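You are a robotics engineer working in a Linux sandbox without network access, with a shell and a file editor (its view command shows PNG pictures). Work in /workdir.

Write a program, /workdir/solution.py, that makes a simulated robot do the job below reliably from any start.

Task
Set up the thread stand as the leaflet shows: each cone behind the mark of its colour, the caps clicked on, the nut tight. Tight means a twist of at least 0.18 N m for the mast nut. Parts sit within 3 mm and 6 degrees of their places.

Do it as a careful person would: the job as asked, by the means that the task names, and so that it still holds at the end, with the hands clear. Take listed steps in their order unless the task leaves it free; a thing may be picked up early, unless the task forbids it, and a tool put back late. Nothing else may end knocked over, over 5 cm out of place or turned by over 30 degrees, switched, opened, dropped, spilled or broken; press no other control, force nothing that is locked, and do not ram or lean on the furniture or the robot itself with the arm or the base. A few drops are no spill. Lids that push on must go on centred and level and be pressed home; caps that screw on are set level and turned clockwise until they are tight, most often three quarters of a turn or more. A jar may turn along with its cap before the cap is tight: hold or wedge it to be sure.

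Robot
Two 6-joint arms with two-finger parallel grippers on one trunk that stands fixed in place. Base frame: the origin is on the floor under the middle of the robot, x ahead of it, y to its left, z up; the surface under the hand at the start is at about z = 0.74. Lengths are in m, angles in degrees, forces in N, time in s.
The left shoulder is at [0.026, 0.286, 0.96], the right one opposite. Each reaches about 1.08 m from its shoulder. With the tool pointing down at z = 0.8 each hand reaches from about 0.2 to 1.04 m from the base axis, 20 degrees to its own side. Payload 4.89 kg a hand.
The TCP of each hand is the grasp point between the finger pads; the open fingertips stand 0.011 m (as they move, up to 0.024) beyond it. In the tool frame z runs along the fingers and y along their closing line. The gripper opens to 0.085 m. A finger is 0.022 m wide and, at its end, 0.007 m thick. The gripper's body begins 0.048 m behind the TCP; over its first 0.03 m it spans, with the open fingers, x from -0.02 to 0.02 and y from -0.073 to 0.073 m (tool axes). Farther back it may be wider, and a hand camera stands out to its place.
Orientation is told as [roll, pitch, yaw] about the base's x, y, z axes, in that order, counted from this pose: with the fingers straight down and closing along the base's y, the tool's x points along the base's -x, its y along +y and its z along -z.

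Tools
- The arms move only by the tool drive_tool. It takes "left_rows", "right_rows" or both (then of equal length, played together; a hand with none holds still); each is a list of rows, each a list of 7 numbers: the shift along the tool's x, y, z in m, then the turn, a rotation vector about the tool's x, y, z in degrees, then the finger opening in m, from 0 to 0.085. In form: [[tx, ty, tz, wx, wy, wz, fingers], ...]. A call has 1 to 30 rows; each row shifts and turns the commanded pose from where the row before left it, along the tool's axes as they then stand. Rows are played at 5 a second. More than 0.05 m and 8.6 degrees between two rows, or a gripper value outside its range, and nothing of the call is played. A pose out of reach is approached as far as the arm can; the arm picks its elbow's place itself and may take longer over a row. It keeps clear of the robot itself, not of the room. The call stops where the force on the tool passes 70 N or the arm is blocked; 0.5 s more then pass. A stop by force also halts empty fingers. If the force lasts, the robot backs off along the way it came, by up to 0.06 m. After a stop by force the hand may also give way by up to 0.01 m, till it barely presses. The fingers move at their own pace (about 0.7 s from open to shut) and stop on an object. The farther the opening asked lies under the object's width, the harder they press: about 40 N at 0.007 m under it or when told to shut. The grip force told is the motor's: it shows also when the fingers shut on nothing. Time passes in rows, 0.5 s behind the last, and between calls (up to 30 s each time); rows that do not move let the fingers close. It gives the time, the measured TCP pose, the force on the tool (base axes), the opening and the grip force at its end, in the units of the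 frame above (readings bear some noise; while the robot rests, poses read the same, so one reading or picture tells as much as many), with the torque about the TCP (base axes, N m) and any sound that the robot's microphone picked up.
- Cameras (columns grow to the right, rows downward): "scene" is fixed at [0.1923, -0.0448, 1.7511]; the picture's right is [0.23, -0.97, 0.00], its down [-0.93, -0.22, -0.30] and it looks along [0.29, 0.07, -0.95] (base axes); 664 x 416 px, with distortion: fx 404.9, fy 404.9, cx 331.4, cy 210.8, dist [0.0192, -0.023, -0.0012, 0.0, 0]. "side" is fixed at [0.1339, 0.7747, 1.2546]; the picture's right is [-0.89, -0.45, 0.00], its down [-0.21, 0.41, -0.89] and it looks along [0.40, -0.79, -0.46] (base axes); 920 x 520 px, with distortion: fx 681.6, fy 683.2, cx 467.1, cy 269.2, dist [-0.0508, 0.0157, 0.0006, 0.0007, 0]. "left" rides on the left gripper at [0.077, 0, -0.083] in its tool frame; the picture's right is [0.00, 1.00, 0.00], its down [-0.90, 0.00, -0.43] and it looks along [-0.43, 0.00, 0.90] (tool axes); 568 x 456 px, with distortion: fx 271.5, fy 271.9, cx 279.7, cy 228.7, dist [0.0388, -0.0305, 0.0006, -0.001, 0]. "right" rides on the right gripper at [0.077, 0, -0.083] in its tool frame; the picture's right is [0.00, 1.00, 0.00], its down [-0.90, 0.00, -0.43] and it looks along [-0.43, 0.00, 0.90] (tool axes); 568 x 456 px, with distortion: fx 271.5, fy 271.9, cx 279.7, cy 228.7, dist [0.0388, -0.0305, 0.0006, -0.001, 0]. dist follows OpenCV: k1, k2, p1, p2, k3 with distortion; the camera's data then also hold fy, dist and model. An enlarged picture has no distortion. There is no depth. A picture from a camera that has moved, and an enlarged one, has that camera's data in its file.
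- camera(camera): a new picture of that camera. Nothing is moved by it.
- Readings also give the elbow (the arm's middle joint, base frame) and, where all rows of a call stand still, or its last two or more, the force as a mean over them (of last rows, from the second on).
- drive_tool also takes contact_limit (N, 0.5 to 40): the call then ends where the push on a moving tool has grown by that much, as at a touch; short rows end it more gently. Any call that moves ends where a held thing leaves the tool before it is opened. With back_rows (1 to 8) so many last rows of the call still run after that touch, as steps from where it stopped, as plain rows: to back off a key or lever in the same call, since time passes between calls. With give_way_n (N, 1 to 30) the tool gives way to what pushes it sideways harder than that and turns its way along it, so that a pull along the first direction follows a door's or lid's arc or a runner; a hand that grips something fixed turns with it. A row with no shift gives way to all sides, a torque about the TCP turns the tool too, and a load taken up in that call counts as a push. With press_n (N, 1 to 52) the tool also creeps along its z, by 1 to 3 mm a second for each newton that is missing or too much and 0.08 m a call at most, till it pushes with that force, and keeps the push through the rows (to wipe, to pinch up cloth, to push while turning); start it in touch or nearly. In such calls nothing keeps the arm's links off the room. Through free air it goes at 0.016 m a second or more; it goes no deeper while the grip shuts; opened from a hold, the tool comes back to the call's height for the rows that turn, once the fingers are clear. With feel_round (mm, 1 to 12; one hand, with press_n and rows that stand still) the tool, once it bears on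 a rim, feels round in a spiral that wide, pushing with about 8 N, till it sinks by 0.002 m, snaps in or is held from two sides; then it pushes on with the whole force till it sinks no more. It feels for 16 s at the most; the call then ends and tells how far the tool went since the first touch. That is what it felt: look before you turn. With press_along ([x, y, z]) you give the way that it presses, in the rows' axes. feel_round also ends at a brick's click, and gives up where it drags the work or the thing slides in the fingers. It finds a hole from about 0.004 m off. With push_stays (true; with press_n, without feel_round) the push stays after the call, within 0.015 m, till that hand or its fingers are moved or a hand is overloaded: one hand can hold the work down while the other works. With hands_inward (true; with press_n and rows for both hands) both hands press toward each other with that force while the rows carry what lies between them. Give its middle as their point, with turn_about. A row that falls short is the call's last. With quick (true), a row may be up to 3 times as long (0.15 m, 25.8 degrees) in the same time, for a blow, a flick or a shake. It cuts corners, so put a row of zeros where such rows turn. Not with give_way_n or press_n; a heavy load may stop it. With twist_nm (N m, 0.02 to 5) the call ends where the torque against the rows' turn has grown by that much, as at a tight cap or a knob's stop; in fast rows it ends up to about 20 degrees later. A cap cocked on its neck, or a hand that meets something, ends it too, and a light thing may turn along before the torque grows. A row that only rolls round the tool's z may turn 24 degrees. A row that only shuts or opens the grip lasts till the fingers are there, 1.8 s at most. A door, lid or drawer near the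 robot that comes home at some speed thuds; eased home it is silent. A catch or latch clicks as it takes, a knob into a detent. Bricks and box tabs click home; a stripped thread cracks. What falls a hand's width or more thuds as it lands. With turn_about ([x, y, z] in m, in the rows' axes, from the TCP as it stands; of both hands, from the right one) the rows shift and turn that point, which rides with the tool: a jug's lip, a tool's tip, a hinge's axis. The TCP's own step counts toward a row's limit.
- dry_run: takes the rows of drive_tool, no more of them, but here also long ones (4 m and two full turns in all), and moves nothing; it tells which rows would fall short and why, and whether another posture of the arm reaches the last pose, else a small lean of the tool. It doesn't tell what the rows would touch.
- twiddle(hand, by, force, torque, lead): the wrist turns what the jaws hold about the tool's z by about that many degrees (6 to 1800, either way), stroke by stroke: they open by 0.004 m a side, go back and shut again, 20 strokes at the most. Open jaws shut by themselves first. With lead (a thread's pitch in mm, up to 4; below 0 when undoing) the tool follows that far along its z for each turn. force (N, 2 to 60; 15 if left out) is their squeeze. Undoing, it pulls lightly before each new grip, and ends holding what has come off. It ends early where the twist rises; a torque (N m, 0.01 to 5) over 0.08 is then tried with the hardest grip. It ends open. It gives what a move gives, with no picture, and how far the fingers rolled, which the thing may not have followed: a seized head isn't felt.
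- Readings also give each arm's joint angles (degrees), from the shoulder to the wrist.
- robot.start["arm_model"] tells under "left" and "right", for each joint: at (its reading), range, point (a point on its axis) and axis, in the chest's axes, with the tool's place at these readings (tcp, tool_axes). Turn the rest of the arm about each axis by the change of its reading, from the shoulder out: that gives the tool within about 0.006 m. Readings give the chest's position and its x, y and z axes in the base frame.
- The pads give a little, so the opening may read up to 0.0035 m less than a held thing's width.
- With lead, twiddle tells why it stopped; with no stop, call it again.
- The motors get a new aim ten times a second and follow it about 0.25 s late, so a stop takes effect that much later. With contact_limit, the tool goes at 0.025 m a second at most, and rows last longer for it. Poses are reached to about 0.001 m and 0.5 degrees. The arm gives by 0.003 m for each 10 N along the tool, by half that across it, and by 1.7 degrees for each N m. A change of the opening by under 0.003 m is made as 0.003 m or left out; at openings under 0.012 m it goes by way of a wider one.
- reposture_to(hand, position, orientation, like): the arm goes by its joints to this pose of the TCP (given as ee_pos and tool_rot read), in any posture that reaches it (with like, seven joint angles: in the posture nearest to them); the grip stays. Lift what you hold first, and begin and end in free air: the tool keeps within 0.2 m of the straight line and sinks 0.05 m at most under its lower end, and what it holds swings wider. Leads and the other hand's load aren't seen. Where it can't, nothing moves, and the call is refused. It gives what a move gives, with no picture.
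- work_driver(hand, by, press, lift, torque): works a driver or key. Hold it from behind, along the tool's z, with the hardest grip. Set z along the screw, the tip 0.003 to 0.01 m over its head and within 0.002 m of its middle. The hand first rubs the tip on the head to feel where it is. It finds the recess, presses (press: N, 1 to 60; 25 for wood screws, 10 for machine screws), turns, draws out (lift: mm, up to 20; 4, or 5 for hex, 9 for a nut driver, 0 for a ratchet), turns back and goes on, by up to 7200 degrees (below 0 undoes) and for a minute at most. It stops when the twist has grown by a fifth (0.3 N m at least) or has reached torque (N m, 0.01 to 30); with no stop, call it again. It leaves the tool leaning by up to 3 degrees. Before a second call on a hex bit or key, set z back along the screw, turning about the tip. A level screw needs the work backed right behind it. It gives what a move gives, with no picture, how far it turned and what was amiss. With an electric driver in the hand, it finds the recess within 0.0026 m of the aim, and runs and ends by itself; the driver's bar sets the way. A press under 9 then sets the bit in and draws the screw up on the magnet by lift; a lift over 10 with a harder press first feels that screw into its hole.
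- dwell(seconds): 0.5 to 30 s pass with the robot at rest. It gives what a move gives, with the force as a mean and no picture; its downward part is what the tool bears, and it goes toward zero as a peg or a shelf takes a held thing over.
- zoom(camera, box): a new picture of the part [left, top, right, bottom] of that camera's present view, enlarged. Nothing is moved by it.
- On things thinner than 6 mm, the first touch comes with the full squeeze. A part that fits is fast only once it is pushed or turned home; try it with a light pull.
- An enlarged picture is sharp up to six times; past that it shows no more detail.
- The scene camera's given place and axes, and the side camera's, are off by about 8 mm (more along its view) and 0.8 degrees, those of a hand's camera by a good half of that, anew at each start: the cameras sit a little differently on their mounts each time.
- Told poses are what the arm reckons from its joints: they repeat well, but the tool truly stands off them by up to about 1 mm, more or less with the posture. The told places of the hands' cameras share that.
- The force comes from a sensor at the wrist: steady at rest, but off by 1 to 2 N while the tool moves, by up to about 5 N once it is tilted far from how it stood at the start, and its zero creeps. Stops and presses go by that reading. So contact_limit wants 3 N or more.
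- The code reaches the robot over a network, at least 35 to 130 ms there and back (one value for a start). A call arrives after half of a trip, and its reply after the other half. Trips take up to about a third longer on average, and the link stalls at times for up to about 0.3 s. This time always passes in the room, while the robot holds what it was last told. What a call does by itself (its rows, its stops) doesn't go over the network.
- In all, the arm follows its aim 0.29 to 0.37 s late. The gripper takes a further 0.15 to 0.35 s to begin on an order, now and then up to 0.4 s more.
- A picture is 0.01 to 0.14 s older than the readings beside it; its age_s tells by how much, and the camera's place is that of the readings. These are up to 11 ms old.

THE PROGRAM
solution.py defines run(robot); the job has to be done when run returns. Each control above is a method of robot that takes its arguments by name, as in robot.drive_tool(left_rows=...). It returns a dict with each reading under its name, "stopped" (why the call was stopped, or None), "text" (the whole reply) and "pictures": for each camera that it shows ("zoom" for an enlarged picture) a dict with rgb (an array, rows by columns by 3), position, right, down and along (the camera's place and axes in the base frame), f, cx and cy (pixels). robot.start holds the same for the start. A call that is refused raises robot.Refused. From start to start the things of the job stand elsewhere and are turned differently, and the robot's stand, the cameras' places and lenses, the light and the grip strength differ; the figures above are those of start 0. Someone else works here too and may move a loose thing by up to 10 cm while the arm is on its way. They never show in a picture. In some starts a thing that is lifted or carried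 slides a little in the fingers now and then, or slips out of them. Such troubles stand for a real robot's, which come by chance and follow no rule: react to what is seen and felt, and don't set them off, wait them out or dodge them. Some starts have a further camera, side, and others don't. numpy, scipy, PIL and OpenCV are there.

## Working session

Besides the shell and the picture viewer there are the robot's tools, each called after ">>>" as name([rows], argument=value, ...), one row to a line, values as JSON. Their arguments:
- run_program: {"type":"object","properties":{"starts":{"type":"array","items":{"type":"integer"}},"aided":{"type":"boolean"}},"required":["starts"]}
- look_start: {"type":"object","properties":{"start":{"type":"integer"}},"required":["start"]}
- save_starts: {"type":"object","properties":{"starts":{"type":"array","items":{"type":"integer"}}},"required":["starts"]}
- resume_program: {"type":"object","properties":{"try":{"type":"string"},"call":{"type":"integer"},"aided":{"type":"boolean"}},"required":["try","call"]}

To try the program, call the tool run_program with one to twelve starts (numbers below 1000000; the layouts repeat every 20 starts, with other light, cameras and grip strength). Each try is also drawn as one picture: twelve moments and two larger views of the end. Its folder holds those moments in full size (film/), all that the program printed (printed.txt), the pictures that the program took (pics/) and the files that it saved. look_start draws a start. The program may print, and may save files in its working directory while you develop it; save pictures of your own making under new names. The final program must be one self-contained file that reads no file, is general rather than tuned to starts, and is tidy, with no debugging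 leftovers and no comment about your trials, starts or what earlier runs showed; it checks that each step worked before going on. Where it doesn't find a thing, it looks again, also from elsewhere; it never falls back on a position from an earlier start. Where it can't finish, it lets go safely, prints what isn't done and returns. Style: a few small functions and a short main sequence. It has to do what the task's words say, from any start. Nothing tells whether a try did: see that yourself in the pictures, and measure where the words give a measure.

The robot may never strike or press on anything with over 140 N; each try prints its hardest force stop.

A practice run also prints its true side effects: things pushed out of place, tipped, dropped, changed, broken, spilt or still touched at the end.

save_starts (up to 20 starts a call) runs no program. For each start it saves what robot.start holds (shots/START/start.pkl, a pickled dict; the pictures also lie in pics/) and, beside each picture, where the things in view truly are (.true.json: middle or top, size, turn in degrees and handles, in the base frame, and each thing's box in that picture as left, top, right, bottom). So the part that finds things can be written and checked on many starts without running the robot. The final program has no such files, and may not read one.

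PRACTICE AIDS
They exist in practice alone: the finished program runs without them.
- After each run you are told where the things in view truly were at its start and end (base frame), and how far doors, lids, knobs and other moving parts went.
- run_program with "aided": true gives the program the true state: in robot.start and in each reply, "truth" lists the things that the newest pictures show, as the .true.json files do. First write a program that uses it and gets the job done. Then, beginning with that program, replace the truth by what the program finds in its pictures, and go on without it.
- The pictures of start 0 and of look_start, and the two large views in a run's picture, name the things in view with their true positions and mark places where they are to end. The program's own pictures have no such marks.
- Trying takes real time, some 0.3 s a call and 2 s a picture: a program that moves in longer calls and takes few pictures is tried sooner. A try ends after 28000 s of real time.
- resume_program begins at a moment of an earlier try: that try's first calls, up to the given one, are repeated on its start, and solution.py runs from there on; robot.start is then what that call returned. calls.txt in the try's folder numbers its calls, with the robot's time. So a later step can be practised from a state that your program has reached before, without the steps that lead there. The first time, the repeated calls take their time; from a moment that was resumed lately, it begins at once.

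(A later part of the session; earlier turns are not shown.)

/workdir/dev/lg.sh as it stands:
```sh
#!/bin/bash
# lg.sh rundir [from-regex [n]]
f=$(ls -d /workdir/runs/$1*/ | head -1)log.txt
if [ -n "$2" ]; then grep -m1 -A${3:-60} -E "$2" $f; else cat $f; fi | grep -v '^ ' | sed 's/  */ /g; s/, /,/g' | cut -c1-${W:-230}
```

```bash
cd /workdir; W=170 dev/lg.sh 020 | grep -E "twist|fit|STEP|SETB|press|limit" | sed 's/stopped in row.*//'; W=170 dev/lg.sh 020 | tail -22 | grep "drive r 1 "
```

```text
[365|1s] ==== STEP 18 guide bar try 0 loose: gui71,-7 rac66,-28 nut73,-31
[368|5s] fit guide bar share 1.0 (709.6,-67.5,740.0|[ 0. -0. 99.2]) d (-19.7,-0.3,-0.5|[-0. -0. 0.2])
[370|7s] fit guide bar share 0.95 (709.8,-68.2,740.2|[ 0. -0. 99.3]) d (-0.7,-0.0,0.2|[ 0. -0. 0.])
[372|9s] drive r 1 {'contact_limit': 5} t 611.8 [0.71,-0.0686,0.7667] [0.0,0.2,-80.4] F [0.0,-0.2,0.5] gap 0.0319 0.0 Tq [0.01,-0.01,0.02] 
[375|16s] fit stand share 0.95 (608.4,-42.3,740.5|[ 0. 0. -88.4]) d (0.3,0.1,-0.0|[-0. 0. -0.1])
[376|17s] fit guide bar share 0.82 (542.1,-78.2,964.4|[ 0.1 0.1 -88.7]) d (0.0,-0.1,-0.2|[ 0. 0.2 -0.1])
[376|17s] fit guide bar share 0.91 (542.1,-78.2,965.1|[ -0.4 -0.5 -88.7]) d (0.1,-0.1,0.4|[ 0. -0.5 -0.1])
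[376|17s] fit guide bar share 0.86 (542.2,-77.9,965.4|[ 0.2 -0.1 -88.7]) d (-0.2,0.0,0.7|[ 0.2 0.2 -0.1])
[377|18s] fit spigot share 0.74 (616.6,-42.3,937.3|[ -0.1 0.5 -88.8]) d (0.2,0.2,-0.2|[-0.4 0.3 -0.4])
[380|25s] drive r 1 {'contact_limit': 12} t 622.1 [0.6168,-0.0424,0.9544] [-0.1,0.6,-88.6] F [-0.8,0.2,0.9] gap 0.0199 39.7 Tq [-0.06,-0.1,0.03] 
[381|36s] drive r 5 {'press_n': 15} t 623.9 [0.6171,-0.0425,0.9539] [0.2,0.5,-88.6] F [-0.6,-0.4,12.9] gap 0.0199 39.9 Tq [-0.14,-0.02,0.04] 
[385|50s] fit guide bar share 0.95 (616.9,-41.7,928.5|[ 0.1 0.1 -88.8]) d (-0.3,0.6,-0.0|[-0. 0.1 -0.3])
[385|50s] ==== STEP 19 nut try 0 loose: rac66,-28 nut73,-31
[388|55s] fit nut share 0.77 (729.1,-305.4,740.0|[-0. -0. -0.]) d (-0.6,-0.6,-0.5|[-0. -0. -0.])
[390|57s] fit nut share 0.71 (729.6,-305.4,740.7|[-0. 0. -0.]) d (0.5,-0.0,0.7|[0. 0. 0.])
[392|58s] drive r 1 {'contact_limit': 5} t 641.2 [0.7294,-0.3054,0.7681] [-0.1,0.3,30.0] F [-0.3,-0.1,0.3] gap 0.0381 0.1 Tq [-0.01,-0.04,0.03] 
[395|67s] fit stand share 1.0 (608.5,-42.4,740.5|[ 0. 0. -88.3]) d (0.1,0.1,0.0|[-0. -0. 0.1])
[396|68s] fit nut share 0.77 (617.0,-77.8,965.4|[ 0.5 0. -88.3]) d (-0.3,-0.0,-0.1|[0.1 0.1 0. ])
[396|68s] fit nut share 0.77 (617.0,-77.6,965.6|[ 0.7 0.2 -88.3]) d (-0.5,-0.0,0.1|[ 0.1 0.4 -0. ])
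[396|68s] fit nut share 0.75 (617.0,-77.7,965.5|[ 0.8 0.1 -88.3]) d (-0.5,0.0,0.0|[0.3 0.4 0. ])
[397|69s] fit stud share 0.78 (616.6,-42.1,950.3|[ 0.3 -0. -88.5]) d (-0.1,0.1,-0.2|[ 0.2 0.2 -0.2])
[400|78s] drive r 1 {'contact_limit': 4} t 654.5 [0.6169,-0.0416,0.9721] [-0.2,-0.1,-88.3] F [-0.3,-0.1,1.7] gap 0.0263 38.8 Tq [-0.03,-0.02,0.01] STOP 
[407|147s] drive r 10 {'twist_nm': 0.1} t 670.3 [0.6161,-0.0421,0.9666] [0.0,0.1,-112.4] F [-1.2,-0.2,2.3] gap 0.0269 39.3 Tq [-0.03,-0.02,0.04] 
[412|182s] drive r 10 {'twist_nm': 0.1} t 680.9 [0.6161,-0.0421,0.9664] [0.1,0.1,-111.9] F [-0.9,-0.4,0.3] gap 0.026 40.2 Tq [-0.01,0.0,0.03] 
[417|208s] drive r 10 {'twist_nm': 0.1} t 690.7 [0.6163,-0.0423,0.9662] [0.1,0.0,-111.9] F [-0.5,-0.3,0.2] gap 0.0269 39.8 Tq [-0.01,0.03,0.04] 
[422|246s] drive r 10 {'twist_nm': 0.1} t 701.5 [0.6162,-0.042,0.9666] [0.1,-0.2,-111.8] F [0.0,0.4,2.8] gap 0.0263 38.9 Tq [-0.07,-0.03,0.04] 
[427|276s] drive r 10 {'twist_nm': 0.1} t 711.5 [0.6164,-0.0424,0.9671] [-0.3,0.0,-111.8] F [-0.4,-0.1,3.0] gap 0.0269 39.8 Tq [-0.03,-0.03,0.03] 
[432|304s] drive r 10 {'twist_nm': 0.1} t 721.4 [0.6166,-0.0425,0.9672] [-0.1,0.1,-111.8] F [-0.3,0.0,-0.4] gap 0.0263 40.2 Tq [-0.05,-0.02,0.04] 
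[437|336s] drive r 10 {'twist_nm': 0.1} t 732.2 [0.6166,-0.0424,0.9671] [-0.2,-0.1,-111.9] F [-0.6,0.6,0.0] gap 0.0269 39.8 Tq [-0.13,-0.06,0.04] 
[442|364s] drive r 10 {'twist_nm': 0.1} t 742.0 [0.6162,-0.0422,0.9661] [-0.1,0.0,-112.0] F [0.0,0.3,-0.2] gap 0.0269 39.5 Tq [-0.06,-0.02,0.05] 
[447|406s] drive r 10 {'twist_nm': 0.1} t 751.8 [0.616,-0.0424,0.9663] [0.2,-0.3,-112.0] F [-0.2,-0.2,0.2] gap 0.0269 39.8 Tq [0.03,0.01,0.03] 
[452|450s] drive r 10 {'twist_nm': 0.1} t 761.0 [0.6166,-0.0417,0.9673] [-0.3,-0.1,-28.4] F [0.3,0.1,0.2] gap 0.0269 39.5 Tq [-0.06,-0.01,-0.01] STOP 
[473|568s] drive r 7 {'twist_nm': 0.1} t 783.6 [0.6165,-0.0423,0.9672] [0.0,0.1,25.3] F [0.9,0.8,-0.1] gap 0.0263 39.7 Tq [-0.02,-0.2,-0.19] STOP 
[489|627s] fit nut share 0.78 (616.2,-42.9,940.8|[ 0.4 0.2 -88.3]) d (0.7,-0.3,1.2|[ 0.2 0.4 -0. ])
[477|581s] drive r 1 t 789.0 [0.616,-0.0426,0.9674] [0.1,0.1,111.9] F [0.1,0.1,0.2] gap 0.026 40.1 Tq [-0.02,0.02,0.01] 
[478|587s] drive r 1 t 790.0 [0.6162,-0.0424,0.9672] [0.3,0.0,108.6] F [-2.3,-0.7,0.3] gap 0.026 39.6 Tq [-0.01,0.02,0.27] 
[479|594s] drive r 1 t 791.0 [0.6159,-0.0425,0.9673] [0.3,0.0,104.3] F [-1.8,-0.6,0.0] gap 0.026 39.5 Tq [-0.02,-0.04,0.27] 
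[480|601s] drive r 1 t 791.9 [0.6166,-0.0421,0.9672] [0.4,-0.1,100.7] F [-2.1,-1.0,-0.1] gap 0.026 40.5 Tq [-0.02,0.04,0.28] 
[481|608s] drive r 1 t 792.9 [0.6163,-0.0422,0.9673] [0.4,-0.1,96.4] F [-1.4,-1.0,-0.1] gap 0.026 39.5 Tq [0.02,0.05,0.27] 
[482|615s] drive r 1 t 793.9 [0.6161,-0.0422,0.9672] [0.4,-0.1,92.6] F [-1.3,-0.4,0.2] gap 0.026 39.5 Tq [-0.02,0.01,0.3] 
[483|621s] drive r 1 t 795.2 [0.6161,-0.0422,0.9672] [0.4,-0.1,92.0] F [0.1,0.2,0.2] gap 0.0381 0.1 Tq [-0.04,0.01,0.01] 
```

View /workdir/runs/020_start0/film.png

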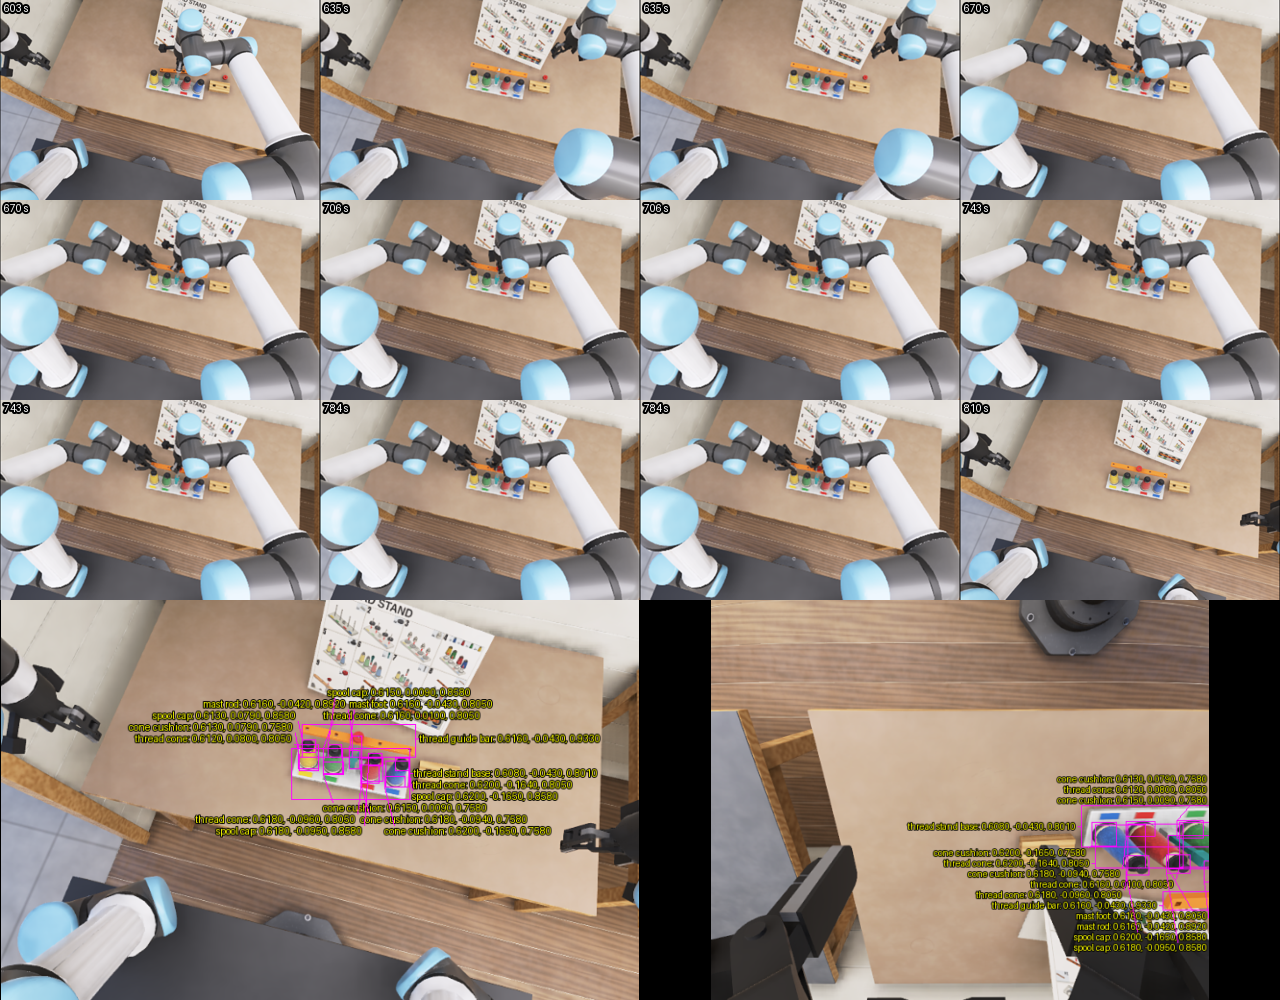

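```bash
cd /workdir; W=170 dev/lg.sh 020 "^.452" 24 | sed -E 's/^\[[0-9]+\|([0-9]+s)\] drive r [0-9]+ t [0-9.]+/\1/; s/gap//; s/\[0.61[0-9]*,-0.04[0-9]*,//'
```

```text
[452|450s] drive r 10 {'twist_nm': 0.1} t 761.0 0.9673] [-0.3,-0.1,-28.4] F [0.3,0.1,0.2]  0.0269 39.5 Tq [-0.06,-0.01,-0.01] STOP stopped in row 8 (ri
456s 0.9673] [-0.3,-0.1,-26.4] F [-0.4,0.3,0.0]  0.0356 0.2 Tq [-0.05,-0.06,0.02] 
458s 0.9674] [0.1,0.2,111.9] F [-0.1,0.1,-0.5]  0.0356 0.1 Tq [-0.03,-0.03,0.02] 
459s 0.9673] [0.1,0.3,111.9] F [-0.1,0.3,-0.5]  0.0356 0.1 Tq [-0.05,-0.02,0.02] 
[455|459s] off goal [ 0.1 0.5 -0.1] [-0.3 -0. -0.1]
463s 0.9674] [0.1,0.3,111.9] F [0.0,0.1,0.0]  0.0269 40.1 Tq [-0.03,-0.01,0.02] 
469s 0.9674] [0.1,0.3,108.2] F [-0.6,0.0,0.0]  0.0269 40.0 Tq [0.0,-0.02,0.08] 
475s 0.9674] [0.1,0.3,104.2] F [-0.3,0.4,0.0]  0.0269 39.4 Tq [-0.06,0.01,0.09] 
481s 0.9674] [0.1,0.3,100.0] F [-0.5,0.1,-0.3]  0.0269 39.3 Tq [-0.03,-0.02,0.09] 
488s 0.9674] [0.1,0.3,96.3] F [-0.6,-0.1,0.0]  0.0269 40.0 Tq [0.0,-0.02,0.1] 
495s 0.9674] [0.1,0.2,92.3] F [-0.4,0.6,-0.2]  0.0269 39.2 Tq [-0.07,0.01,0.11] 
501s 0.9674] [0.1,0.2,88.1] F [-0.9,0.0,-0.1]  0.0269 39.9 Tq [0.0,-0.04,0.12] 
506s 0.9674] [0.1,0.2,84.0] F [-0.6,0.3,0.3]  0.0269 39.4 Tq [-0.08,0.0,0.12] 
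512s 0.9673] [0.1,0.2,80.2] F [-0.8,0.3,0.1]  0.0269 40.3 Tq [-0.05,-0.04,0.14] 
517s 0.9673] [0.2,0.2,76.4] F [-1.1,-0.5,0.1]  0.0269 40.0 Tq [0.0,-0.01,0.15] 
523s 0.9673] [0.2,0.3,72.4] F [-1.0,-0.4,-0.1]  0.0269 40.0 Tq [0.02,-0.04,0.15] 
528s 0.9673] [0.2,0.3,68.2] F [-0.4,-0.3,0.2]  0.0269 39.4 Tq [-0.01,0.04,0.16] 
535s 0.9673] [0.1,0.3,64.4] F [-0.6,0.2,0.3]  0.0269 39.6 Tq [-0.06,0.0,0.17] 
540s 0.9672] [0.1,0.3,60.4] F [-1.1,0.2,0.1]  0.0269 39.9 Tq [-0.06,-0.08,0.17] 
546s 0.9672] [0.1,0.3,56.6] F [-0.8,-0.4,0.2]  0.0269 39.7 Tq [-0.01,0.05,0.18] 
551s 0.9672] [0.1,0.2,52.4] F [-1.0,-0.4,0.2]  0.0269 39.4 Tq [0.01,-0.01,0.2] 
558s 0.9672] [0.1,0.3,48.4] F [-1.1,0.0,0.2]  0.0269 39.6 Tq [-0.06,0.01,0.19] 
[473|568s] drive r 7 {'twist_nm': 0.1} t 783.6 0.9672] [0.0,0.1,25.3] F [0.9,0.8,-0.1]  0.0263 39.7 Tq [-0.02,-0.2,-0.19] STOP stopped in row 3 (right 
574s 0.9674] [0.0,0.1,26.3] F [0.1,-0.2,0.4]  0.0353 0.0 Tq [0.01,0.01,0.01] 
575s 0.9673] [0.1,0.1,112.1] F [-0.1,0.1,0.3]  0.0353 0.0 Tq [-0.02,-0.01,0.01] 
```

```bash
cd /workdir; ls dev runs; wc -l dev/*.py; cat dev/build.sh; cat dev/f_job.py
```

```text
dev:
a_geom.py
b_parts.py
build.sh
c_vision.py
d_arm.py
e1.py
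e2.py
e3.py
e4.py
e5.py
e6.py
e7.py
e8.py
e_bench.py
exp.sh
f_job.py
lg.sh
lib0.py
off.py
v0.py
z_debug.py

runs:
002_start0
003_start0
004_start0
005_start0
006_start20
006_start21
006_start23
006_start26
006_start28
006_start30
006_start32
006_start33
006_start35
006_start36
006_start37
006_start39
007_start0
008_start0
009_start0
010_start0
011_start0
012_start0
013_start0
014_start0
015_start0
016_start0
017_start0
018_start0
019_start0
020_start0
  169 dev/a_geom.py
   70 dev/b_parts.py
  345 dev/c_vision.py
  134 dev/d_arm.py
   31 dev/e1.py
   34 dev/e2.py
   20 dev/e3.py
   15 dev/e4.py
   42 dev/e5.py
   23 dev/e6.py
   24 dev/e7.py
   13 dev/e8.py
  157 dev/e_bench.py
  334 dev/f_job.py
   46 dev/lib0.py
   27 dev/off.py
   43 dev/v0.py
  102 dev/z_debug.py
 1629 total
#!/bin/bash
# build.sh final | build.sh [STOP_AT [RESUME]]
cd /workdir
cat dev/a_geom.py dev/b_parts.py dev/c_vision.py dev/d_arm.py dev/e_bench.py dev/f_job.py > solution.py
if [ "$1" != final ]; then
 echo "STOP_AT=${1:-99}; RESUME='$2'; KEEP=${KEEP:-1}; TRACE=[n for n in 'pick enter calibrate seated screw_down put_down find_stand survey'.split() if n in globals()]" >> solution.py
 cat dev/z_debug.py >> solution.py
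fi
python3 -c "import ast;ast.parse(open('solution.py').read())" && wc -l solution.py


# ---------------------------------------------------------------- taking parts up and putting them down

MARGIN = 6 * MM


def hang(kind):
    """How far a held part's underside lies below the TCP."""
    return kind.tips * MM + fingertip(kind.width * MM)


def best_yaw(bench, kind, pose, height, but=None, liked=0):
    """The hand's yaw for that part with the most room round the gripper, its TCP at `height`."""
    points = sole(kind.width * MM + 2 * MARGIN)
    yaws = [wrap(heading(pose) + flip) for flip in (0, 180)] if kind.period else wrap(np.arange(-180, 180, 15) + wrap(liked, 15))
    merits = {yaw: min(bench.room(carry(tool_pose([*pose[:2, 3], height], yaw), points), but), 0.016) - 1e-5 * abs(yaw - liked)
              for yaw in yaws if abs(yaw) < MOST_YAW}
    return max(merits, key=merits.get)


def travel(arm, bench, goal):
    """Up over everything, across before the leaflet and down to the goal."""
    height = max(bench.top() + 0.02 + (arm.held[2, 3] if arm.kind else 0.03), 0.93)
    ends = [raised(pose, max(height - pose[2, 3], 0)) for pose in (arm.pose, goal)]
    fronts = [shifted(pose, -bench.leaflet[:3, 0] * max(carry(inv(bench.leaflet), pose[:3, 3])[0], 0)) for pose in ends]
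    arm.move(*map(arm.pulled_in, (ends[0], *fronts, ends[1], goal)))


def stances(part):
    """Where a part may stand, given the find: the mast's parts stand in the rack."""
    if part.kind is RACK:
        return [part.pose @ frame([side * RACK_HOLE * MM, 0, RACK_FLOOR * MM]) for side in (-1, 1)]
    return [part.pose]


def candidates(bench, kind):
    return [part for part in bench.loose if part.kind is (RACK if kind in (FOOT, ROD) else kind)]


def measure(arm, bench, part, kind, guesses, doubt):
    """The part's pose from an enlarged picture."""
    view = arm.zoom(np.vstack([carry(pose, corners(kind.solids)) for pose in guesses]))
    others, lean = ([(RACK.solids, part.pose)], 0.3) if part.kind is RACK else ([], 0.1)
    spread = (doubt, doubt, 0.7, lean, lean, doubt if kind.period else 0.01)
    pose, share = max((fit(view, kind, pose, spread, others) for pose in guesses), key=lambda found: found[1])
    if share < 0.5:
        bench.forget(part)
        raise Setback(f"no {kind.name} where it seemed to be")
    return pose


def centred(held):
    """A part's pose in the tool frame once the jaws have centred it and lined it up with them."""
    lean = np.degrees(np.arctan2(held[0, 2], -held[2, 2]))
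    along = held[0, 3] + np.tan(np.radians(lean)) * held[2, 3]
    return frame([along, 0, 0], (0, -lean, 0)) @ frame([0, 0, held[2, 3]]) @ DOWN


def pick(arm, bench, part, kind):
    """Looks at the part from above, then from near, and grips it."""
    grip_height = stances(part)[0][2, 3] + hang(kind)
    yaw = best_yaw(bench, kind, part.pose, grip_height, part)
    arm.opening = WIDE_OPEN
    travel(arm, bench, tool_pose([*part.pose[:2, 3], max(0.93, bench.top() + 0.05)], yaw))
    bench.observe(arm.look())
    seen = min(candidates(bench, kind), key=lambda other: apart(other.pose, part.pose), default=None)
    if seen is None or apart(seen.pose, part.pose) > 0.03:
        raise Setback(f"the {kind.name} has been moved")
    pose = measure(arm, bench, seen, kind, stances(seen), 5)
    yaw = best_yaw(bench, kind, pose, grip_height, seen, yaw)
    near = tool_pose(carry(pose, UP * (corners(kind.solids)[:, 2].max() + 0.04)), yaw)
    arm.opening = kind.width * MM + 2 * MARGIN
    arm.move(arm.pulled_in(raised(near, arm.pose[2, 3] - near[2, 3])), near)
    pose = measure(arm, bench, seen, kind, [pose], 2)
    grip = tool_pose(carry(pose, UP * hang(kind)), yaw + (wrap(heading(pose) - yaw, 180) if kind.period else 0))
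    arm.move(raised(grip, near[2, 3] - grip[2, 3] - 0.01))
    if arm.lower(arm.pose[2, 3] - grip[2, 3], 5):
        raise Setback(f"the fingers met something on the way to the {kind.name}")
    arm.fingers((kind.width - kind.squeeze) * MM)
    if not kind.width - min(kind.squeeze - 1.5, 9) < arm.gap / MM < kind.width + 3:
        arm.fingers(kind.width * MM + 2 * MARGIN)
        raise Setback(f"the fingers missed the {kind.name}")
    if seen.kind is not RACK:
        bench.forget(seen)
    arm.kind, arm.held = kind, centred(inv(arm.pose) @ pose)


def sight_held(arm):
    """Measures how the part sits in the fingers; it may have slid."""
    kind, guess = arm.kind, arm.pose @ arm.held
    view = arm.zoom(carry(guess, np.clip(corners(kind.solids), -0.065, (0.065, 0.065, 1))))
    squash = np.diag([1, (arm.gap / MM + 0.5) / CUSHION.width if kind is CUSHION else 1, 1, 1])
    spin, best = 0.3 if kind.period else 0.01, 0
    for spread in ((0.5, 0.3, 0.6, 0.3, 0.6, spin), (2, 0.3, 3, 0.5, 4, spin), (4, 0.5, 6, 1, 10, spin)):
        pose, share = fit(view, kind, guess @ squash, spread, pivot=(kind.tips + 8) * MM)
        if share > best + 0.08:
            arm.held, best = inv(arm.pose) @ pose @ inv(squash), share


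def tool_for(arm, seat, yaw):
    """The tool's pose that puts the held part upright on the seat."""
    spin = heading(seat) + 180 * round(wrap(yaw - heading(seat)) / 180) if arm.kind.period else yaw
    return frame(seat[:3, 3], UP * spin) @ inv(arm.held)


def let_go(arm, bench):
    width, arm.kind, arm.held = arm.kind.width * MM, None, None
    arm.fingers(width + 2 * MARGIN)
    arm.rise(max(bench.top(), arm.pose[2, 3] - 0.01) + 0.06)


def put_down(arm, bench, place):
    """Stands the held part on the table."""
    kind = arm.kind
    yaw = best_yaw(bench, kind, place, place[2, 3] + hang(kind))
    sight_held(arm)
    travel(arm, bench, raised(tool_for(arm, place, yaw), 0.01))
    arm.lower(0.014, 4)
    bench.loose.append(Part(kind, frame(place[:3, 3], UP * yaw), 1, 1))
    let_go(arm, bench)


# ---------------------------------------------------------------- fitting parts

# seat: the part's place in the stand's frame; mate: what it goes onto or into; entry: how far above the seat the two
# first meet.
Step = namedtuple("Step", "kind seat mate entry")
NUT_LEAD, NUT_TWIST, STROKE_YAW = 1 * MM, 0.28, 112


def steps(colours):
    """The leaflet's steps in their order."""
    def step(kind, x, z, mate, mate_top):
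        return Step(kind, frame(MM * np.array([x, PIN_Y, z])), mate, (mate_top - z) * MM)

    layers = [([CUSHION] * 4, 14), ([HOLDER] * 4, 23), ([CONES[colour] for colour in colours], 23), ([CAP] * 4, 109)]
    return [step(kind, x, z, PIN_END, PIN_TOP) for kinds, z in layers for kind, x in zip(kinds, PIN_X)] + [
        step(FOOT, 0, 14, SOCKET, SOCKET_TOP), step(ROD, 0, 94, FOOT_HEAD, 116),
        step(BAR, 0, 188, SPIGOT, 197), step(NUT, 0, 199, STUD, 210)]


def free_way(arm, step):
    """How far down its mate the part can be led before the pin would reach the palm."""
    return min(step.entry, arm.held[2, 3] + PALM - 0.004)


def sight_mate(arm, bench, step, yaw):
    """Brings the held part beside its mate and measures the stand, the mate's top and the part."""
    seat = bench.stand @ step.seat
    beside = raised(tool_for(arm, seat, yaw), bench.top() + 0.015 - seat[2, 3]) @ frame([-0.035, 0, 0])
    travel(arm, bench, shifted(beside, -0.075 * bench.stand[:3, 1] * (arm.kind is BAR)))
    if not bench.sight_stand(arm.look(), bench.stand):
        find_stand(arm, bench)
        raise Setback("the stand had been moved")
    sight_held(arm)
    top = raised(bench.stand @ step.seat, step.entry)
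    view = arm.zoom(carry(top, corners([Box(30, 30, -25, 15)])))
    spread, others = ((0.7, 0.7, 0.4, 0.05, 0.05, 0.05), bench.on_stand()) if step.mate in (PIN_END, SOCKET) else ((1.5, 1.5, 0.7, 0.7, 0.7, 2), [])
    measured, share = fit(view, step.mate, top, spread, others + arm.load())
    return measured if share > 0.5 else top


def enter(arm, bench, step, feel):
    """Leads the held part onto its mate, and gives the tool's height at which it is home."""
    seat = bench.stand @ step.seat
    inward = wrap(heading(bench.stand) + (180 if step.seat[0, 3] > 0 else 0))
    yaw = best_yaw(bench, arm.kind, seat, seat[2, 3] + step.entry - free_way(arm, step) + hang(arm.kind), liked=inward)
    top = sight_mate(arm, bench, step, yaw)
    over, way = tool_for(arm, top, yaw), free_way(arm, step)
    arm.move(raised(over, arm.pose[2, 3] - over[2, 3]), raised(over, 0.016))
    arm.move(shifted(arm.pose, top[:3, 3] + UP * 0.004 - carry(arm.pose, arm.held[:3, 3])))
    touch, least = (4, 0.0025) if arm.kind is NUT else (12, min(0.4 * step.entry, 0.01))
    arm.lower(arm.pose[2, 3] - over[2, 3] + way, touch)
    if feel and over[2, 3] - arm.pose[2, 3] < least:
        arm.press(9, feel_round=4)
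        arm.lower(arm.pose[2, 3] - over[2, 3] + way, touch)
    if over[2, 3] - arm.pose[2, 3] < least:
        raise Setback(f"the {arm.kind.name} missed the {step.mate.name}")
    return over[2, 3] - step.entry


def click_on(arm):
    """Presses the cap until it is heard to snap on."""
    for rows in (6, 15, 30):
        if not any("snap" in sound or "click" in sound for sound in arm.sounds):
            arm.press(52, rows)


def push_home(arm, home):
    for force in (15, 30, 50):
        arm.press(force)
        if arm.pose[2, 3] < home + 0.001:
            return
    raise Setback(f"the {arm.kind.name} does not go home")


def steady_bar(helper, bench, bar):
    """Straddles one end of the guide bar, leaning outward, so that it stays parallel to the base."""
    yaws = [wrap(heading(bar) + flip) for flip in (0, 180)]
    yaw = min((yaw for yaw in yaws if abs(yaw) < MOST_YAW), key=lambda yaw: helper.side * yaw)
    fork = tool_pose(carry(bar, [0, 0, 0.005]), yaw) @ frame([0.12, 0, 0], (0, -50, 0)) @ frame([0, 0, -0.01])
    helper.opening = 0.05
    helper.move(raised(fork @ frame([0, 0, -0.06]), 0.06), fork @ frame([0, 0, -0.04]), fork)
    helper.fingers(BAR.width * MM + 0.002)


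def tighten(arm, slack):
    """Turns the gripped nut in small steps and tells whether the twist rose enough; `slack` is the reading without load."""
    most = 0
    for _ in range(16):
        arm.roll(4)
        most = max(most, arm.twist() - slack)
        if most > NUT_TWIST:
            break
    return most > 0.8 * NUT_TWIST


def screw_down(arm, helper, bench, step):
    """Runs the nut down stroke by stroke and tightens it, while the other hand steadies the bar."""
    grip = carry(bench.stand @ step.seat, UP * hang(NUT))
    arm.kind = arm.held = None
    steady_bar(helper, bench, bench.stand @ bench.fitted[-1][1])
    snug = tight = False
    for _ in range(24):
        arm.fingers(NUT.width * MM + 1.5 * MARGIN)
        arm.roll(yaw_of(arm.pose) - STROKE_YAW)
        arm.move(tool_pose(grip, STROKE_YAW))
        slack = arm.twist()
        arm.fingers(0)
        tight = snug and tighten(arm, slack)
        if tight:
            break
        snug = arm.roll(yaw_of(arm.pose) + STROKE_YAW, NUT_LEAD, twist_nm=0.1)
    arm.fingers(NUT.width * MM + 2 * MARGIN)
    helper.fingers(0.05)
    helper.move(helper.pose @ frame([0, 0, -0.05]))
    park(helper)
    arm.rise(arm.pose[2, 3] + 0.05)
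    if not tight:
        raise Setback("the nut does not get tight")


def seated(arm, bench, step):
    """Whether the part is seen in its place, from the hand's side or else from another."""
    seat = bench.stand @ step.seat
    for swing in (0, 40, -80):
        if swing:
            arm.move(tool_pose(arm.pose[:3, 3], yaw_of(arm.pose) - swing * np.sign(yaw_of(arm.pose))))
        view = arm.zoom(carry(seat, corners(step.kind.solids)))
        pose, share = fit(view, step.kind, seat, (1.5, 1.5, 2, 1, 1, 1.5 if step.kind.period else 0.01), bench.on_stand())
        if share > 0.5 and np.linalg.norm(pose[:3, 3] - seat[:3, 3]) < 0.003 and np.linalg.norm(turn_of(inv(seat) @ pose)) < 6:
            return True
    return False


# ---------------------------------------------------------------- the job

def fetch(arms, bench, step):
    """The arm that has taken up the step's part; it is passed over by way of the table if need be."""
    if not candidates(bench, step.kind):
        survey(arms, bench)
    if not candidates(bench, step.kind):
        raise Setback(f"no {step.kind.name} was found")
    over_seat = raised(bench.stand @ step.seat, step.entry + hang(step.kind) + 0.01)

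    def effort(part, arm):
        beyond = max(arm.overreach(raised(part.pose, 0.12))[0], arm.overreach(over_seat)[0])
        return 10 * max(beyond, 0) + max(beyond, -0.1) - part.score + 0.02 * apart(part.pose, over_seat) - 0.02 * arm.side * part.pose[1, 3]

    part, arm = min(itertools.product(candidates(bench, step.kind), arms), key=lambda pair: effort(*pair))
    if arm.overreach(raised(part.pose, 0.12))[0] > 0:
        arm = min(arms, key=lambda arm: arm.overreach(part.pose)[0])
    park(partner(arms, arm))
    pick(arm, bench, part, step.kind)
    if arm.overreach(over_seat)[0] > max(partner(arms, arm).overreach(over_seat)[0], 0):
        put_down(arm, bench, bench.free_place(arms))
        raise Setback(f"the {step.kind.name} is passed to the other hand")
    return arm


def partner(arms, arm):
    return arms[arm is arms[0]]


def assemble(arms, bench, step, attempt):
    """One step of the leaflet."""
    holder = next((arm for arm in arms if arm.kind), None)
    arm = holder or fetch(arms, bench, step)
    arm.sounds = []
    home = enter(arm, bench, step, feel=holder and attempt > 1)
    if step.kind is NUT:
        screw_down(arm, partner(arms, arm), bench, step)
    else:
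        if step.kind is CAP:
            click_on(arm)
        elif step.mate is not PIN_END:
            push_home(arm, home)
        let_go(arm, bench)
    if not seated(arm, bench, step):
        raise Setback(f"the {step.kind.name} is not in its place")
    bench.fitted.append((step.kind, step.seat))


def persist(arms, bench, action):
    """Repeats the action after setbacks, with the hands drawn up first."""
    for attempt in range(10):
        try:
            for arm in arms if attempt else []:
                arm.rise(bench.top() + 0.02 + (arm.held[2, 3] if arm.kind else 0.04))
            return action(attempt)
        except (Setback, arms[0].robot.Refused) as setback:
            print("Setback:", setback)
    raise Setback("too many setbacks")


def withdraw(arms, bench):
    for arm in arms:
        if arm.kind:
            put_down(arm, bench, bench.free_place([arm]))
        park(arm)


def run(robot):
    arms, bench = [Arm(robot, "left", 1), Arm(robot, "right", -1)], Bench()
    try:
        persist(arms, bench, lambda attempt: get_bearings(arms, bench))
        for step in steps(bench.colours):
            persist(arms, bench, lambda attempt: assemble(arms, bench, step, attempt))
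        print("The thread stand is set up.")
    except Setback:
        print("Not done:", ", ".join(step.kind.name for step in steps(bench.colours or THREAD_COLOURS)[len(bench.fitted):]))
    with contextlib.suppress(Setback):
        persist(arms, bench, lambda attempt: withdraw(arms, bench))
```

```bash
cd /workdir; cat dev/d_arm.py dev/e_bench.py
```

```text
# ---------------------------------------------------------------- the arms

class Setback(Exception):
    """Something went wrong that may be tried again."""


DOWN = np.diag([-1.0, 1, -1, 1])
WIDE_OPEN, MOST_YAW = 0.085, 118


def tool_pose(position, yaw=0):
    """Fingers straight down."""
    return frame(position, UP * yaw) @ DOWN


def yaw_of(tool):
    return heading(tool @ DOWN)


def rows_between(start, goal, opening):
    """Rows of drive_tool for a straight move; the wrist never turns through the back."""
    turns = np.array([turn_of(start @ DOWN), turn_of(goal @ DOWN)])
    count = int(max(np.linalg.norm(goal[:3, 3] - start[:3, 3]) / 0.045, np.linalg.norm(turns[1] - turns[0]) / 8)) + 1
    poses = [frame((1 - t) * start[:3, 3] + t * goal[:3, 3], (1 - t) * turns[0] + t * turns[1]) @ DOWN
             for t in np.linspace(0, 1, count + 1)]
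    steps = [inv(a) @ b for a, b in zip(poses, poses[1:])]
    return [[*step[:3, 3].tolist(), *turn_of(step).tolist(), float(opening)] for step in steps]


class Arm:
    """One arm with its gripper and its camera."""

    def __init__(self, robot, name, side):
        self.robot, self.name, self.side = robot, name, side
        self.shoulder = np.array([0.06, side * 0.42, 0.96])
        self.read(robot.start)
        self.opening = WIDE_OPEN
        picture = robot.start["pictures"][name]
        self.lens = View(picture, self.pose, carry(inv(self.pose), picture["position"]))
        self.mount, self.mount_error = inv(self.pose) @ self.lens.told, np.eye(4)
        self.kind = self.held = None
        self.sounds = []

    def read(self, reply):
        self.pose = frame(reply[self.name + "_ee_pos"])
        self.pose[:3, :3] = Rotation.from_euler("xyz", reply[self.name + "_tool_rot"], degrees=True).as_matrix() @ DOWN[:3, :3]
        self.gap = min(reply[self.name + "_finger_gap"], WIDE_OPEN)
        self.reply = reply

    def overreach(self, tool):
        """How far the pose lies out of reach, and the level way back toward the shoulder."""
        offset = self.shoulder - tool[:3, 3]
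        reach = 0.1 + np.sqrt(max(0.805 ** 2 - (offset[2] - 0.242) ** 2, 0))
        return np.linalg.norm(offset[:2]) - reach, unit(offset * (1, 1, 0))

    def pulled_in(self, tool):
        beyond, inward = self.overreach(tool)
        return shifted(tool, max(beyond, 0) * inward)

    def play(self, rows, **options):
        """Plays rows and tells why they were stopped, if they were."""
        for first in range(0, len(rows), 30):
            self.read(self.robot.drive_tool(**{self.name + "_rows": rows[first:first + 30]}, **options))
            self.sounds += [line for line in self.reply["text"].splitlines() if line.startswith("heard")]
            if self.reply["stopped"]:
                break
        return self.reply["stopped"]

    def still(self, count):
        return [[0.0] * 6 + [float(self.opening)]] * count

    def rows(self, *goals):
        return [row for a, b in zip((self.pose, *goals), goals) for row in rows_between(a, b, self.opening)]

    def move(self, *goals):
        """Goes through the poses, in free air."""
        for way in (goals, goals[-1:], goals[-1:]):
            stopped = self.play(self.rows(*way) + self.still(2))
            self.check_hold()
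            miss = np.linalg.norm(self.pose[:3, 3] - goals[-1][:3, 3])
            if stopped or miss < 0.0025:
                break
        if stopped or miss > 0.006:
            raise Setback(f"the {self.name} arm was held up ({stopped})")

    def lower(self, depth, touch, **options):
        """Goes straight down and tells whether a push of `touch` newtons ended that early."""
        stopped = self.play(self.rows(raised(self.pose, -depth)), contact_limit=touch, **options)
        self.check_hold()
        return bool(stopped)

    def rise(self, height):
        self.move(self.pulled_in(raised(self.pose, max(height - self.pose[2, 3], 0))))

    def press(self, force, rows=5, **options):
        self.play(self.still(rows), press_n=force, **options)
        self.check_hold()

    def roll(self, angle, lead=0, **options):
        """Turns the hand clockwise, sinking by `lead` a turn."""
        count = int(abs(angle) / 23.5) + 1
        return self.play([[0, 0, lead * angle / 360 / count, 0, 0, float(angle / count), self.opening]] * count, **options)

    def twist(self):
        return self.reply[self.name + "_ft_torque"][2]

    def fingers(self, opening):
        self.opening = float(np.clip(opening, 0, WIDE_OPEN))
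        self.play(self.still(1))

    def check_hold(self):
        if self.kind and self.gap < self.opening + 1.5 * MM:
            name, self.kind, self.held = self.kind.name, None, None
            raise Setback(f"the {name} left the fingers")

    def view(self, picture, load=()):
        return View(picture, self.pose, self.mount[:3, 3], self.mount_error, [(gripper(self.gap), self.pose), *load])

    def load(self):
        return [(self.kind.solids, self.pose @ self.held)] if self.kind else []

    def look(self):
        return self.view(self.robot.camera(camera=self.name)["pictures"][self.name], self.load())

    def zoom(self, points):
        """An enlarged picture round the points."""
        wide = self.lens
        pixels = wide.pixels(carry(inv(self.pose @ self.mount @ self.mount_error), points))
        half = wide.size / 2 * np.clip(((np.ptp(pixels, axis=0) + 30) / wide.size).max(), 0.17, 1)
        centre = np.clip((pixels.min(0) + pixels.max(0)) / 2, half, wide.size - half)
        box = [int(round(edge)) for edge in (*(centre - half), *(centre + half))]
        return self.view(self.robot.zoom(camera=self.name, box=box)["pictures"]["zoom"])


# ---------------------------------------------------------------- what is where

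Part = namedtuple("Part", "kind pose score doubt")
LOOSE_KINDS = [*CONES.values(), CUSHION, HOLDER, CAP, RACK, BAR, NUT]
RACK_SPACE = [Box(110, 56, 0, 24), Box(86, 22, 0, 120)]


class Bench:
    """All that is known of the table: the stand, the leaflet, the loose parts and those fitted so far."""

    def __init__(self):
        self.table, self.stand, self.leaflet, self.colours = TABLE_GUESS, None, None, None
        self.loose, self.fitted, self.places = [], [], []

    def on_stand(self):
        return [(kind.solids, self.stand @ seat) for kind, seat in self.fitted]

    def obstacles(self, but=None):
        things = [(RACK_SPACE if part.kind is RACK else part.kind.solids, part.pose) for part in self.loose if part is not but]
        return things + self.on_stand() + [(STAND.solids + [SLAB], self.stand), ([LEAFLET], self.leaflet @ LEAFLET_LEAN)]

    def top(self):
        """The height that a carried thing has to clear."""
        return max([self.table + PIN_TOP * MM] + [carry(pose, corners(solids))[:, 2].max() for solids, pose in self.on_stand()])

    def room(self, points, but=None):
        """How far the points stay from everything, up to 3 cm."""
        near = [thing for thing in self.obstacles(but) if np.linalg.norm(thing[1][:2, 3] - points[0, :2]) < 0.45]
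        return min([0.03] + [distance(solids, pose, points).min() for solids, pose in near])

    def taken(self, view, kind, pose):
        """Whether a find is really a drawing on the leaflet, a piece of the stand or a piece of a cone."""
        cones = [(part.kind.solids, part.pose) for part in self.loose if part.kind in CONES.values() and kind not in CONES.values()]
        covers = cones + self.on_stand() + [([SLAB], self.stand), ([LEAFLET], self.leaflet @ LEAFLET_LEAN)]
        return any(view.sample(view.silhouette(*cover), pose[:3, 3] + UP * 0.005)[0] for cover in covers)

    def gone(self, view, part):
        """Whether the view shows that the part's colour has left its place."""
        probes = outline_probes(view, part.kind, part.pose, part.pose[2, 3] + middle(part.kind)[2])
        if probes is None or not view.inside(view.project(carry(part.pose, corners(part.kind.solids)))).all():
            return False
        spots = carry(part.pose, probes[0][1])
        bare, seen = view.sample(view.colours["table"], spots)
        return seen.mean() > 0.7 and bare.sum() > 0.6 * seen.sum()

    def sight_stand(self, view, guess):
        """Measures the stand near the guess and tells whether it is there."""
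        stand, share = fit(view, STAND, guess, (2, 2, 0.3, 0.02, 0.02, 1), self.on_stand())
        if share > 0.65:
            self.stand = stand
        return share > 0.65

    def follow_stand(self, view):
        """Finds the stand anew if the view shows it better elsewhere."""
        known = slide([view], stand_probes(self.colours), self.stand, 0.006, 1)[0]
        if known < 0.7:
            score, stand = spot_moved_stand(view, self.stand, self.colours)
            if score > max(known + 0.2, 0.6):
                self.sight_stand(view, stand)

    def observe(self, view):
        """Brings the loose parts and the stand up to date with a wide picture."""
        self.follow_stand(view)
        self.loose = [part._replace(doubt=part.doubt + 0.02) for part in self.loose if not self.gone(view, part)]
        for kind in LOOSE_KINDS:
            for score, pose in spot(view, kind, self.table):
                part = Part(kind, pose, score, apart(pose, view.pose) + 0.3 * view.eye[2])
                rivals = [other for other in self.loose if other.kind is kind and apart(other.pose, pose) < 0.024]
                if not self.taken(view, kind, pose) and all(part.doubt - part.score < other.doubt - other.score for other in rivals):
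                    self.loose = [other for other in self.loose if not any(other is rival for rival in rivals)] + [part]

    def forget(self, part):
        self.loose = [other for other in self.loose if other is not part]

    def free_place(self, arms):
        """A clear place between the parts' first places, as well within the arms' reach as can be."""
        spots = [frame((a + b) / 2) for a, b in itertools.combinations_with_replacement(self.places, 2)]
        rings = np.vstack([circle(0, 0, radius, 0.005)[:, :3] for radius in (0.01, 0.035)])
        return max(spots, key=lambda spot: self.room(carry(spot, rings)) - 0.02 * max(arm.overreach(spot)[0] for arm in arms))


def park(arm):
    aside = tool_pose([0.42, arm.side * 0.48, 1.1])
    if np.abs(arm.pose - aside).max() > 0.02:
        arm.rise(1.05)
        arm.opening = WIDE_OPEN
        arm.move(aside)


def overview(arm):
    """Wide pictures of the arm's side of the table and of its middle."""
    views = []
    for x, y, lean in ((0.42, 0.33, 10), (0.62, 0.32, 0), (0.62, 0, 0), (0.45, 0, 0)):
        arm.move(turned(tool_pose([x, arm.side * y, 1.1]), (0, lean, 0)))
        views.append(arm.look())
    return views


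def calibrate(arm, stand):
    """Looks at the stand from five sides to learn how the camera sits on the hand; gives the stand's pose and the views."""
    views = []
    for yaw, lean in ((0, 0), (-80, 0), (-40, 22), (40, 22), (80, 0)):
        target = carry(stand, [0, 0, SLAB_TOP * MM])
        tool = turned(tool_pose((0, 0, 0), yaw), lean * np.cross(unit((target - arm.shoulder) * (1, 1, 0)), UP))
        sight = carry(tool, [-0.3, 0, 0.95])
        arm.move(arm.pulled_in(shifted(tool, target + sight * 0.29 / sight[2] - carry(tool, arm.mount[:3, 3]))))
        views.append(arm.look())
    arm.mount_error, stand, miss = calibration(views, [spot_stand(view, TABLE_GUESS, stand)[1] for view in views])
    if miss > 0.8:
        raise Setback("the views of the stand disagree")
    return stand, views


def get_bearings(arms, bench):
    """Surveys the table with both hands and calibrates their cameras."""
    overviews, close_views, heights = [], [], []
    for arm in arms:
        park(arm)
    for arm in arms:
        views = overview(arm)
        score, stand = max((spot_stand(view, TABLE_GUESS) for view in views), key=lambda found: found[0])
        if score < 0.5:
            raise Setback("the stand was not found")
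        bench.stand, close = calibrate(arm, stand)
        park(arm)
        for view in views:
            view.pose = view.told @ arm.mount_error
        overviews, close_views, heights = overviews + views, close, heights + [bench.stand[2, 3]]
    bench.table = np.mean(heights)
    bench.colours = mark_colours(close_views, bench.stand)
    bench.leaflet = spot_leaflet(overviews, bench.table)[1]
    for view in overviews:
        bench.observe(view)
    bench.places = [part.pose[:3, 3] for part in bench.loose]


def survey(arms, bench):
    """Looks the table over again with both hands."""
    for arm in arms:
        park(arm)
    for arm in arms:
        for view in overview(arm):
            bench.observe(view)
        park(arm)


def find_stand(arm, bench):
    """Looks down from several sides for a stand that has been moved."""
    for x, y in ((0.07, 0), (0.07, -0.12), (0.07, 0.12), (-0.03, 0), (0.17, 0)):
        arm.rise(1.1)
        arm.move(arm.pulled_in(tool_pose([bench.stand[0, 3] + x, bench.stand[1, 3] + y, 1.1])))
        view = arm.look()
        bench.follow_stand(view)
        if bench.sight_stand(view, bench.stand):
            return
```

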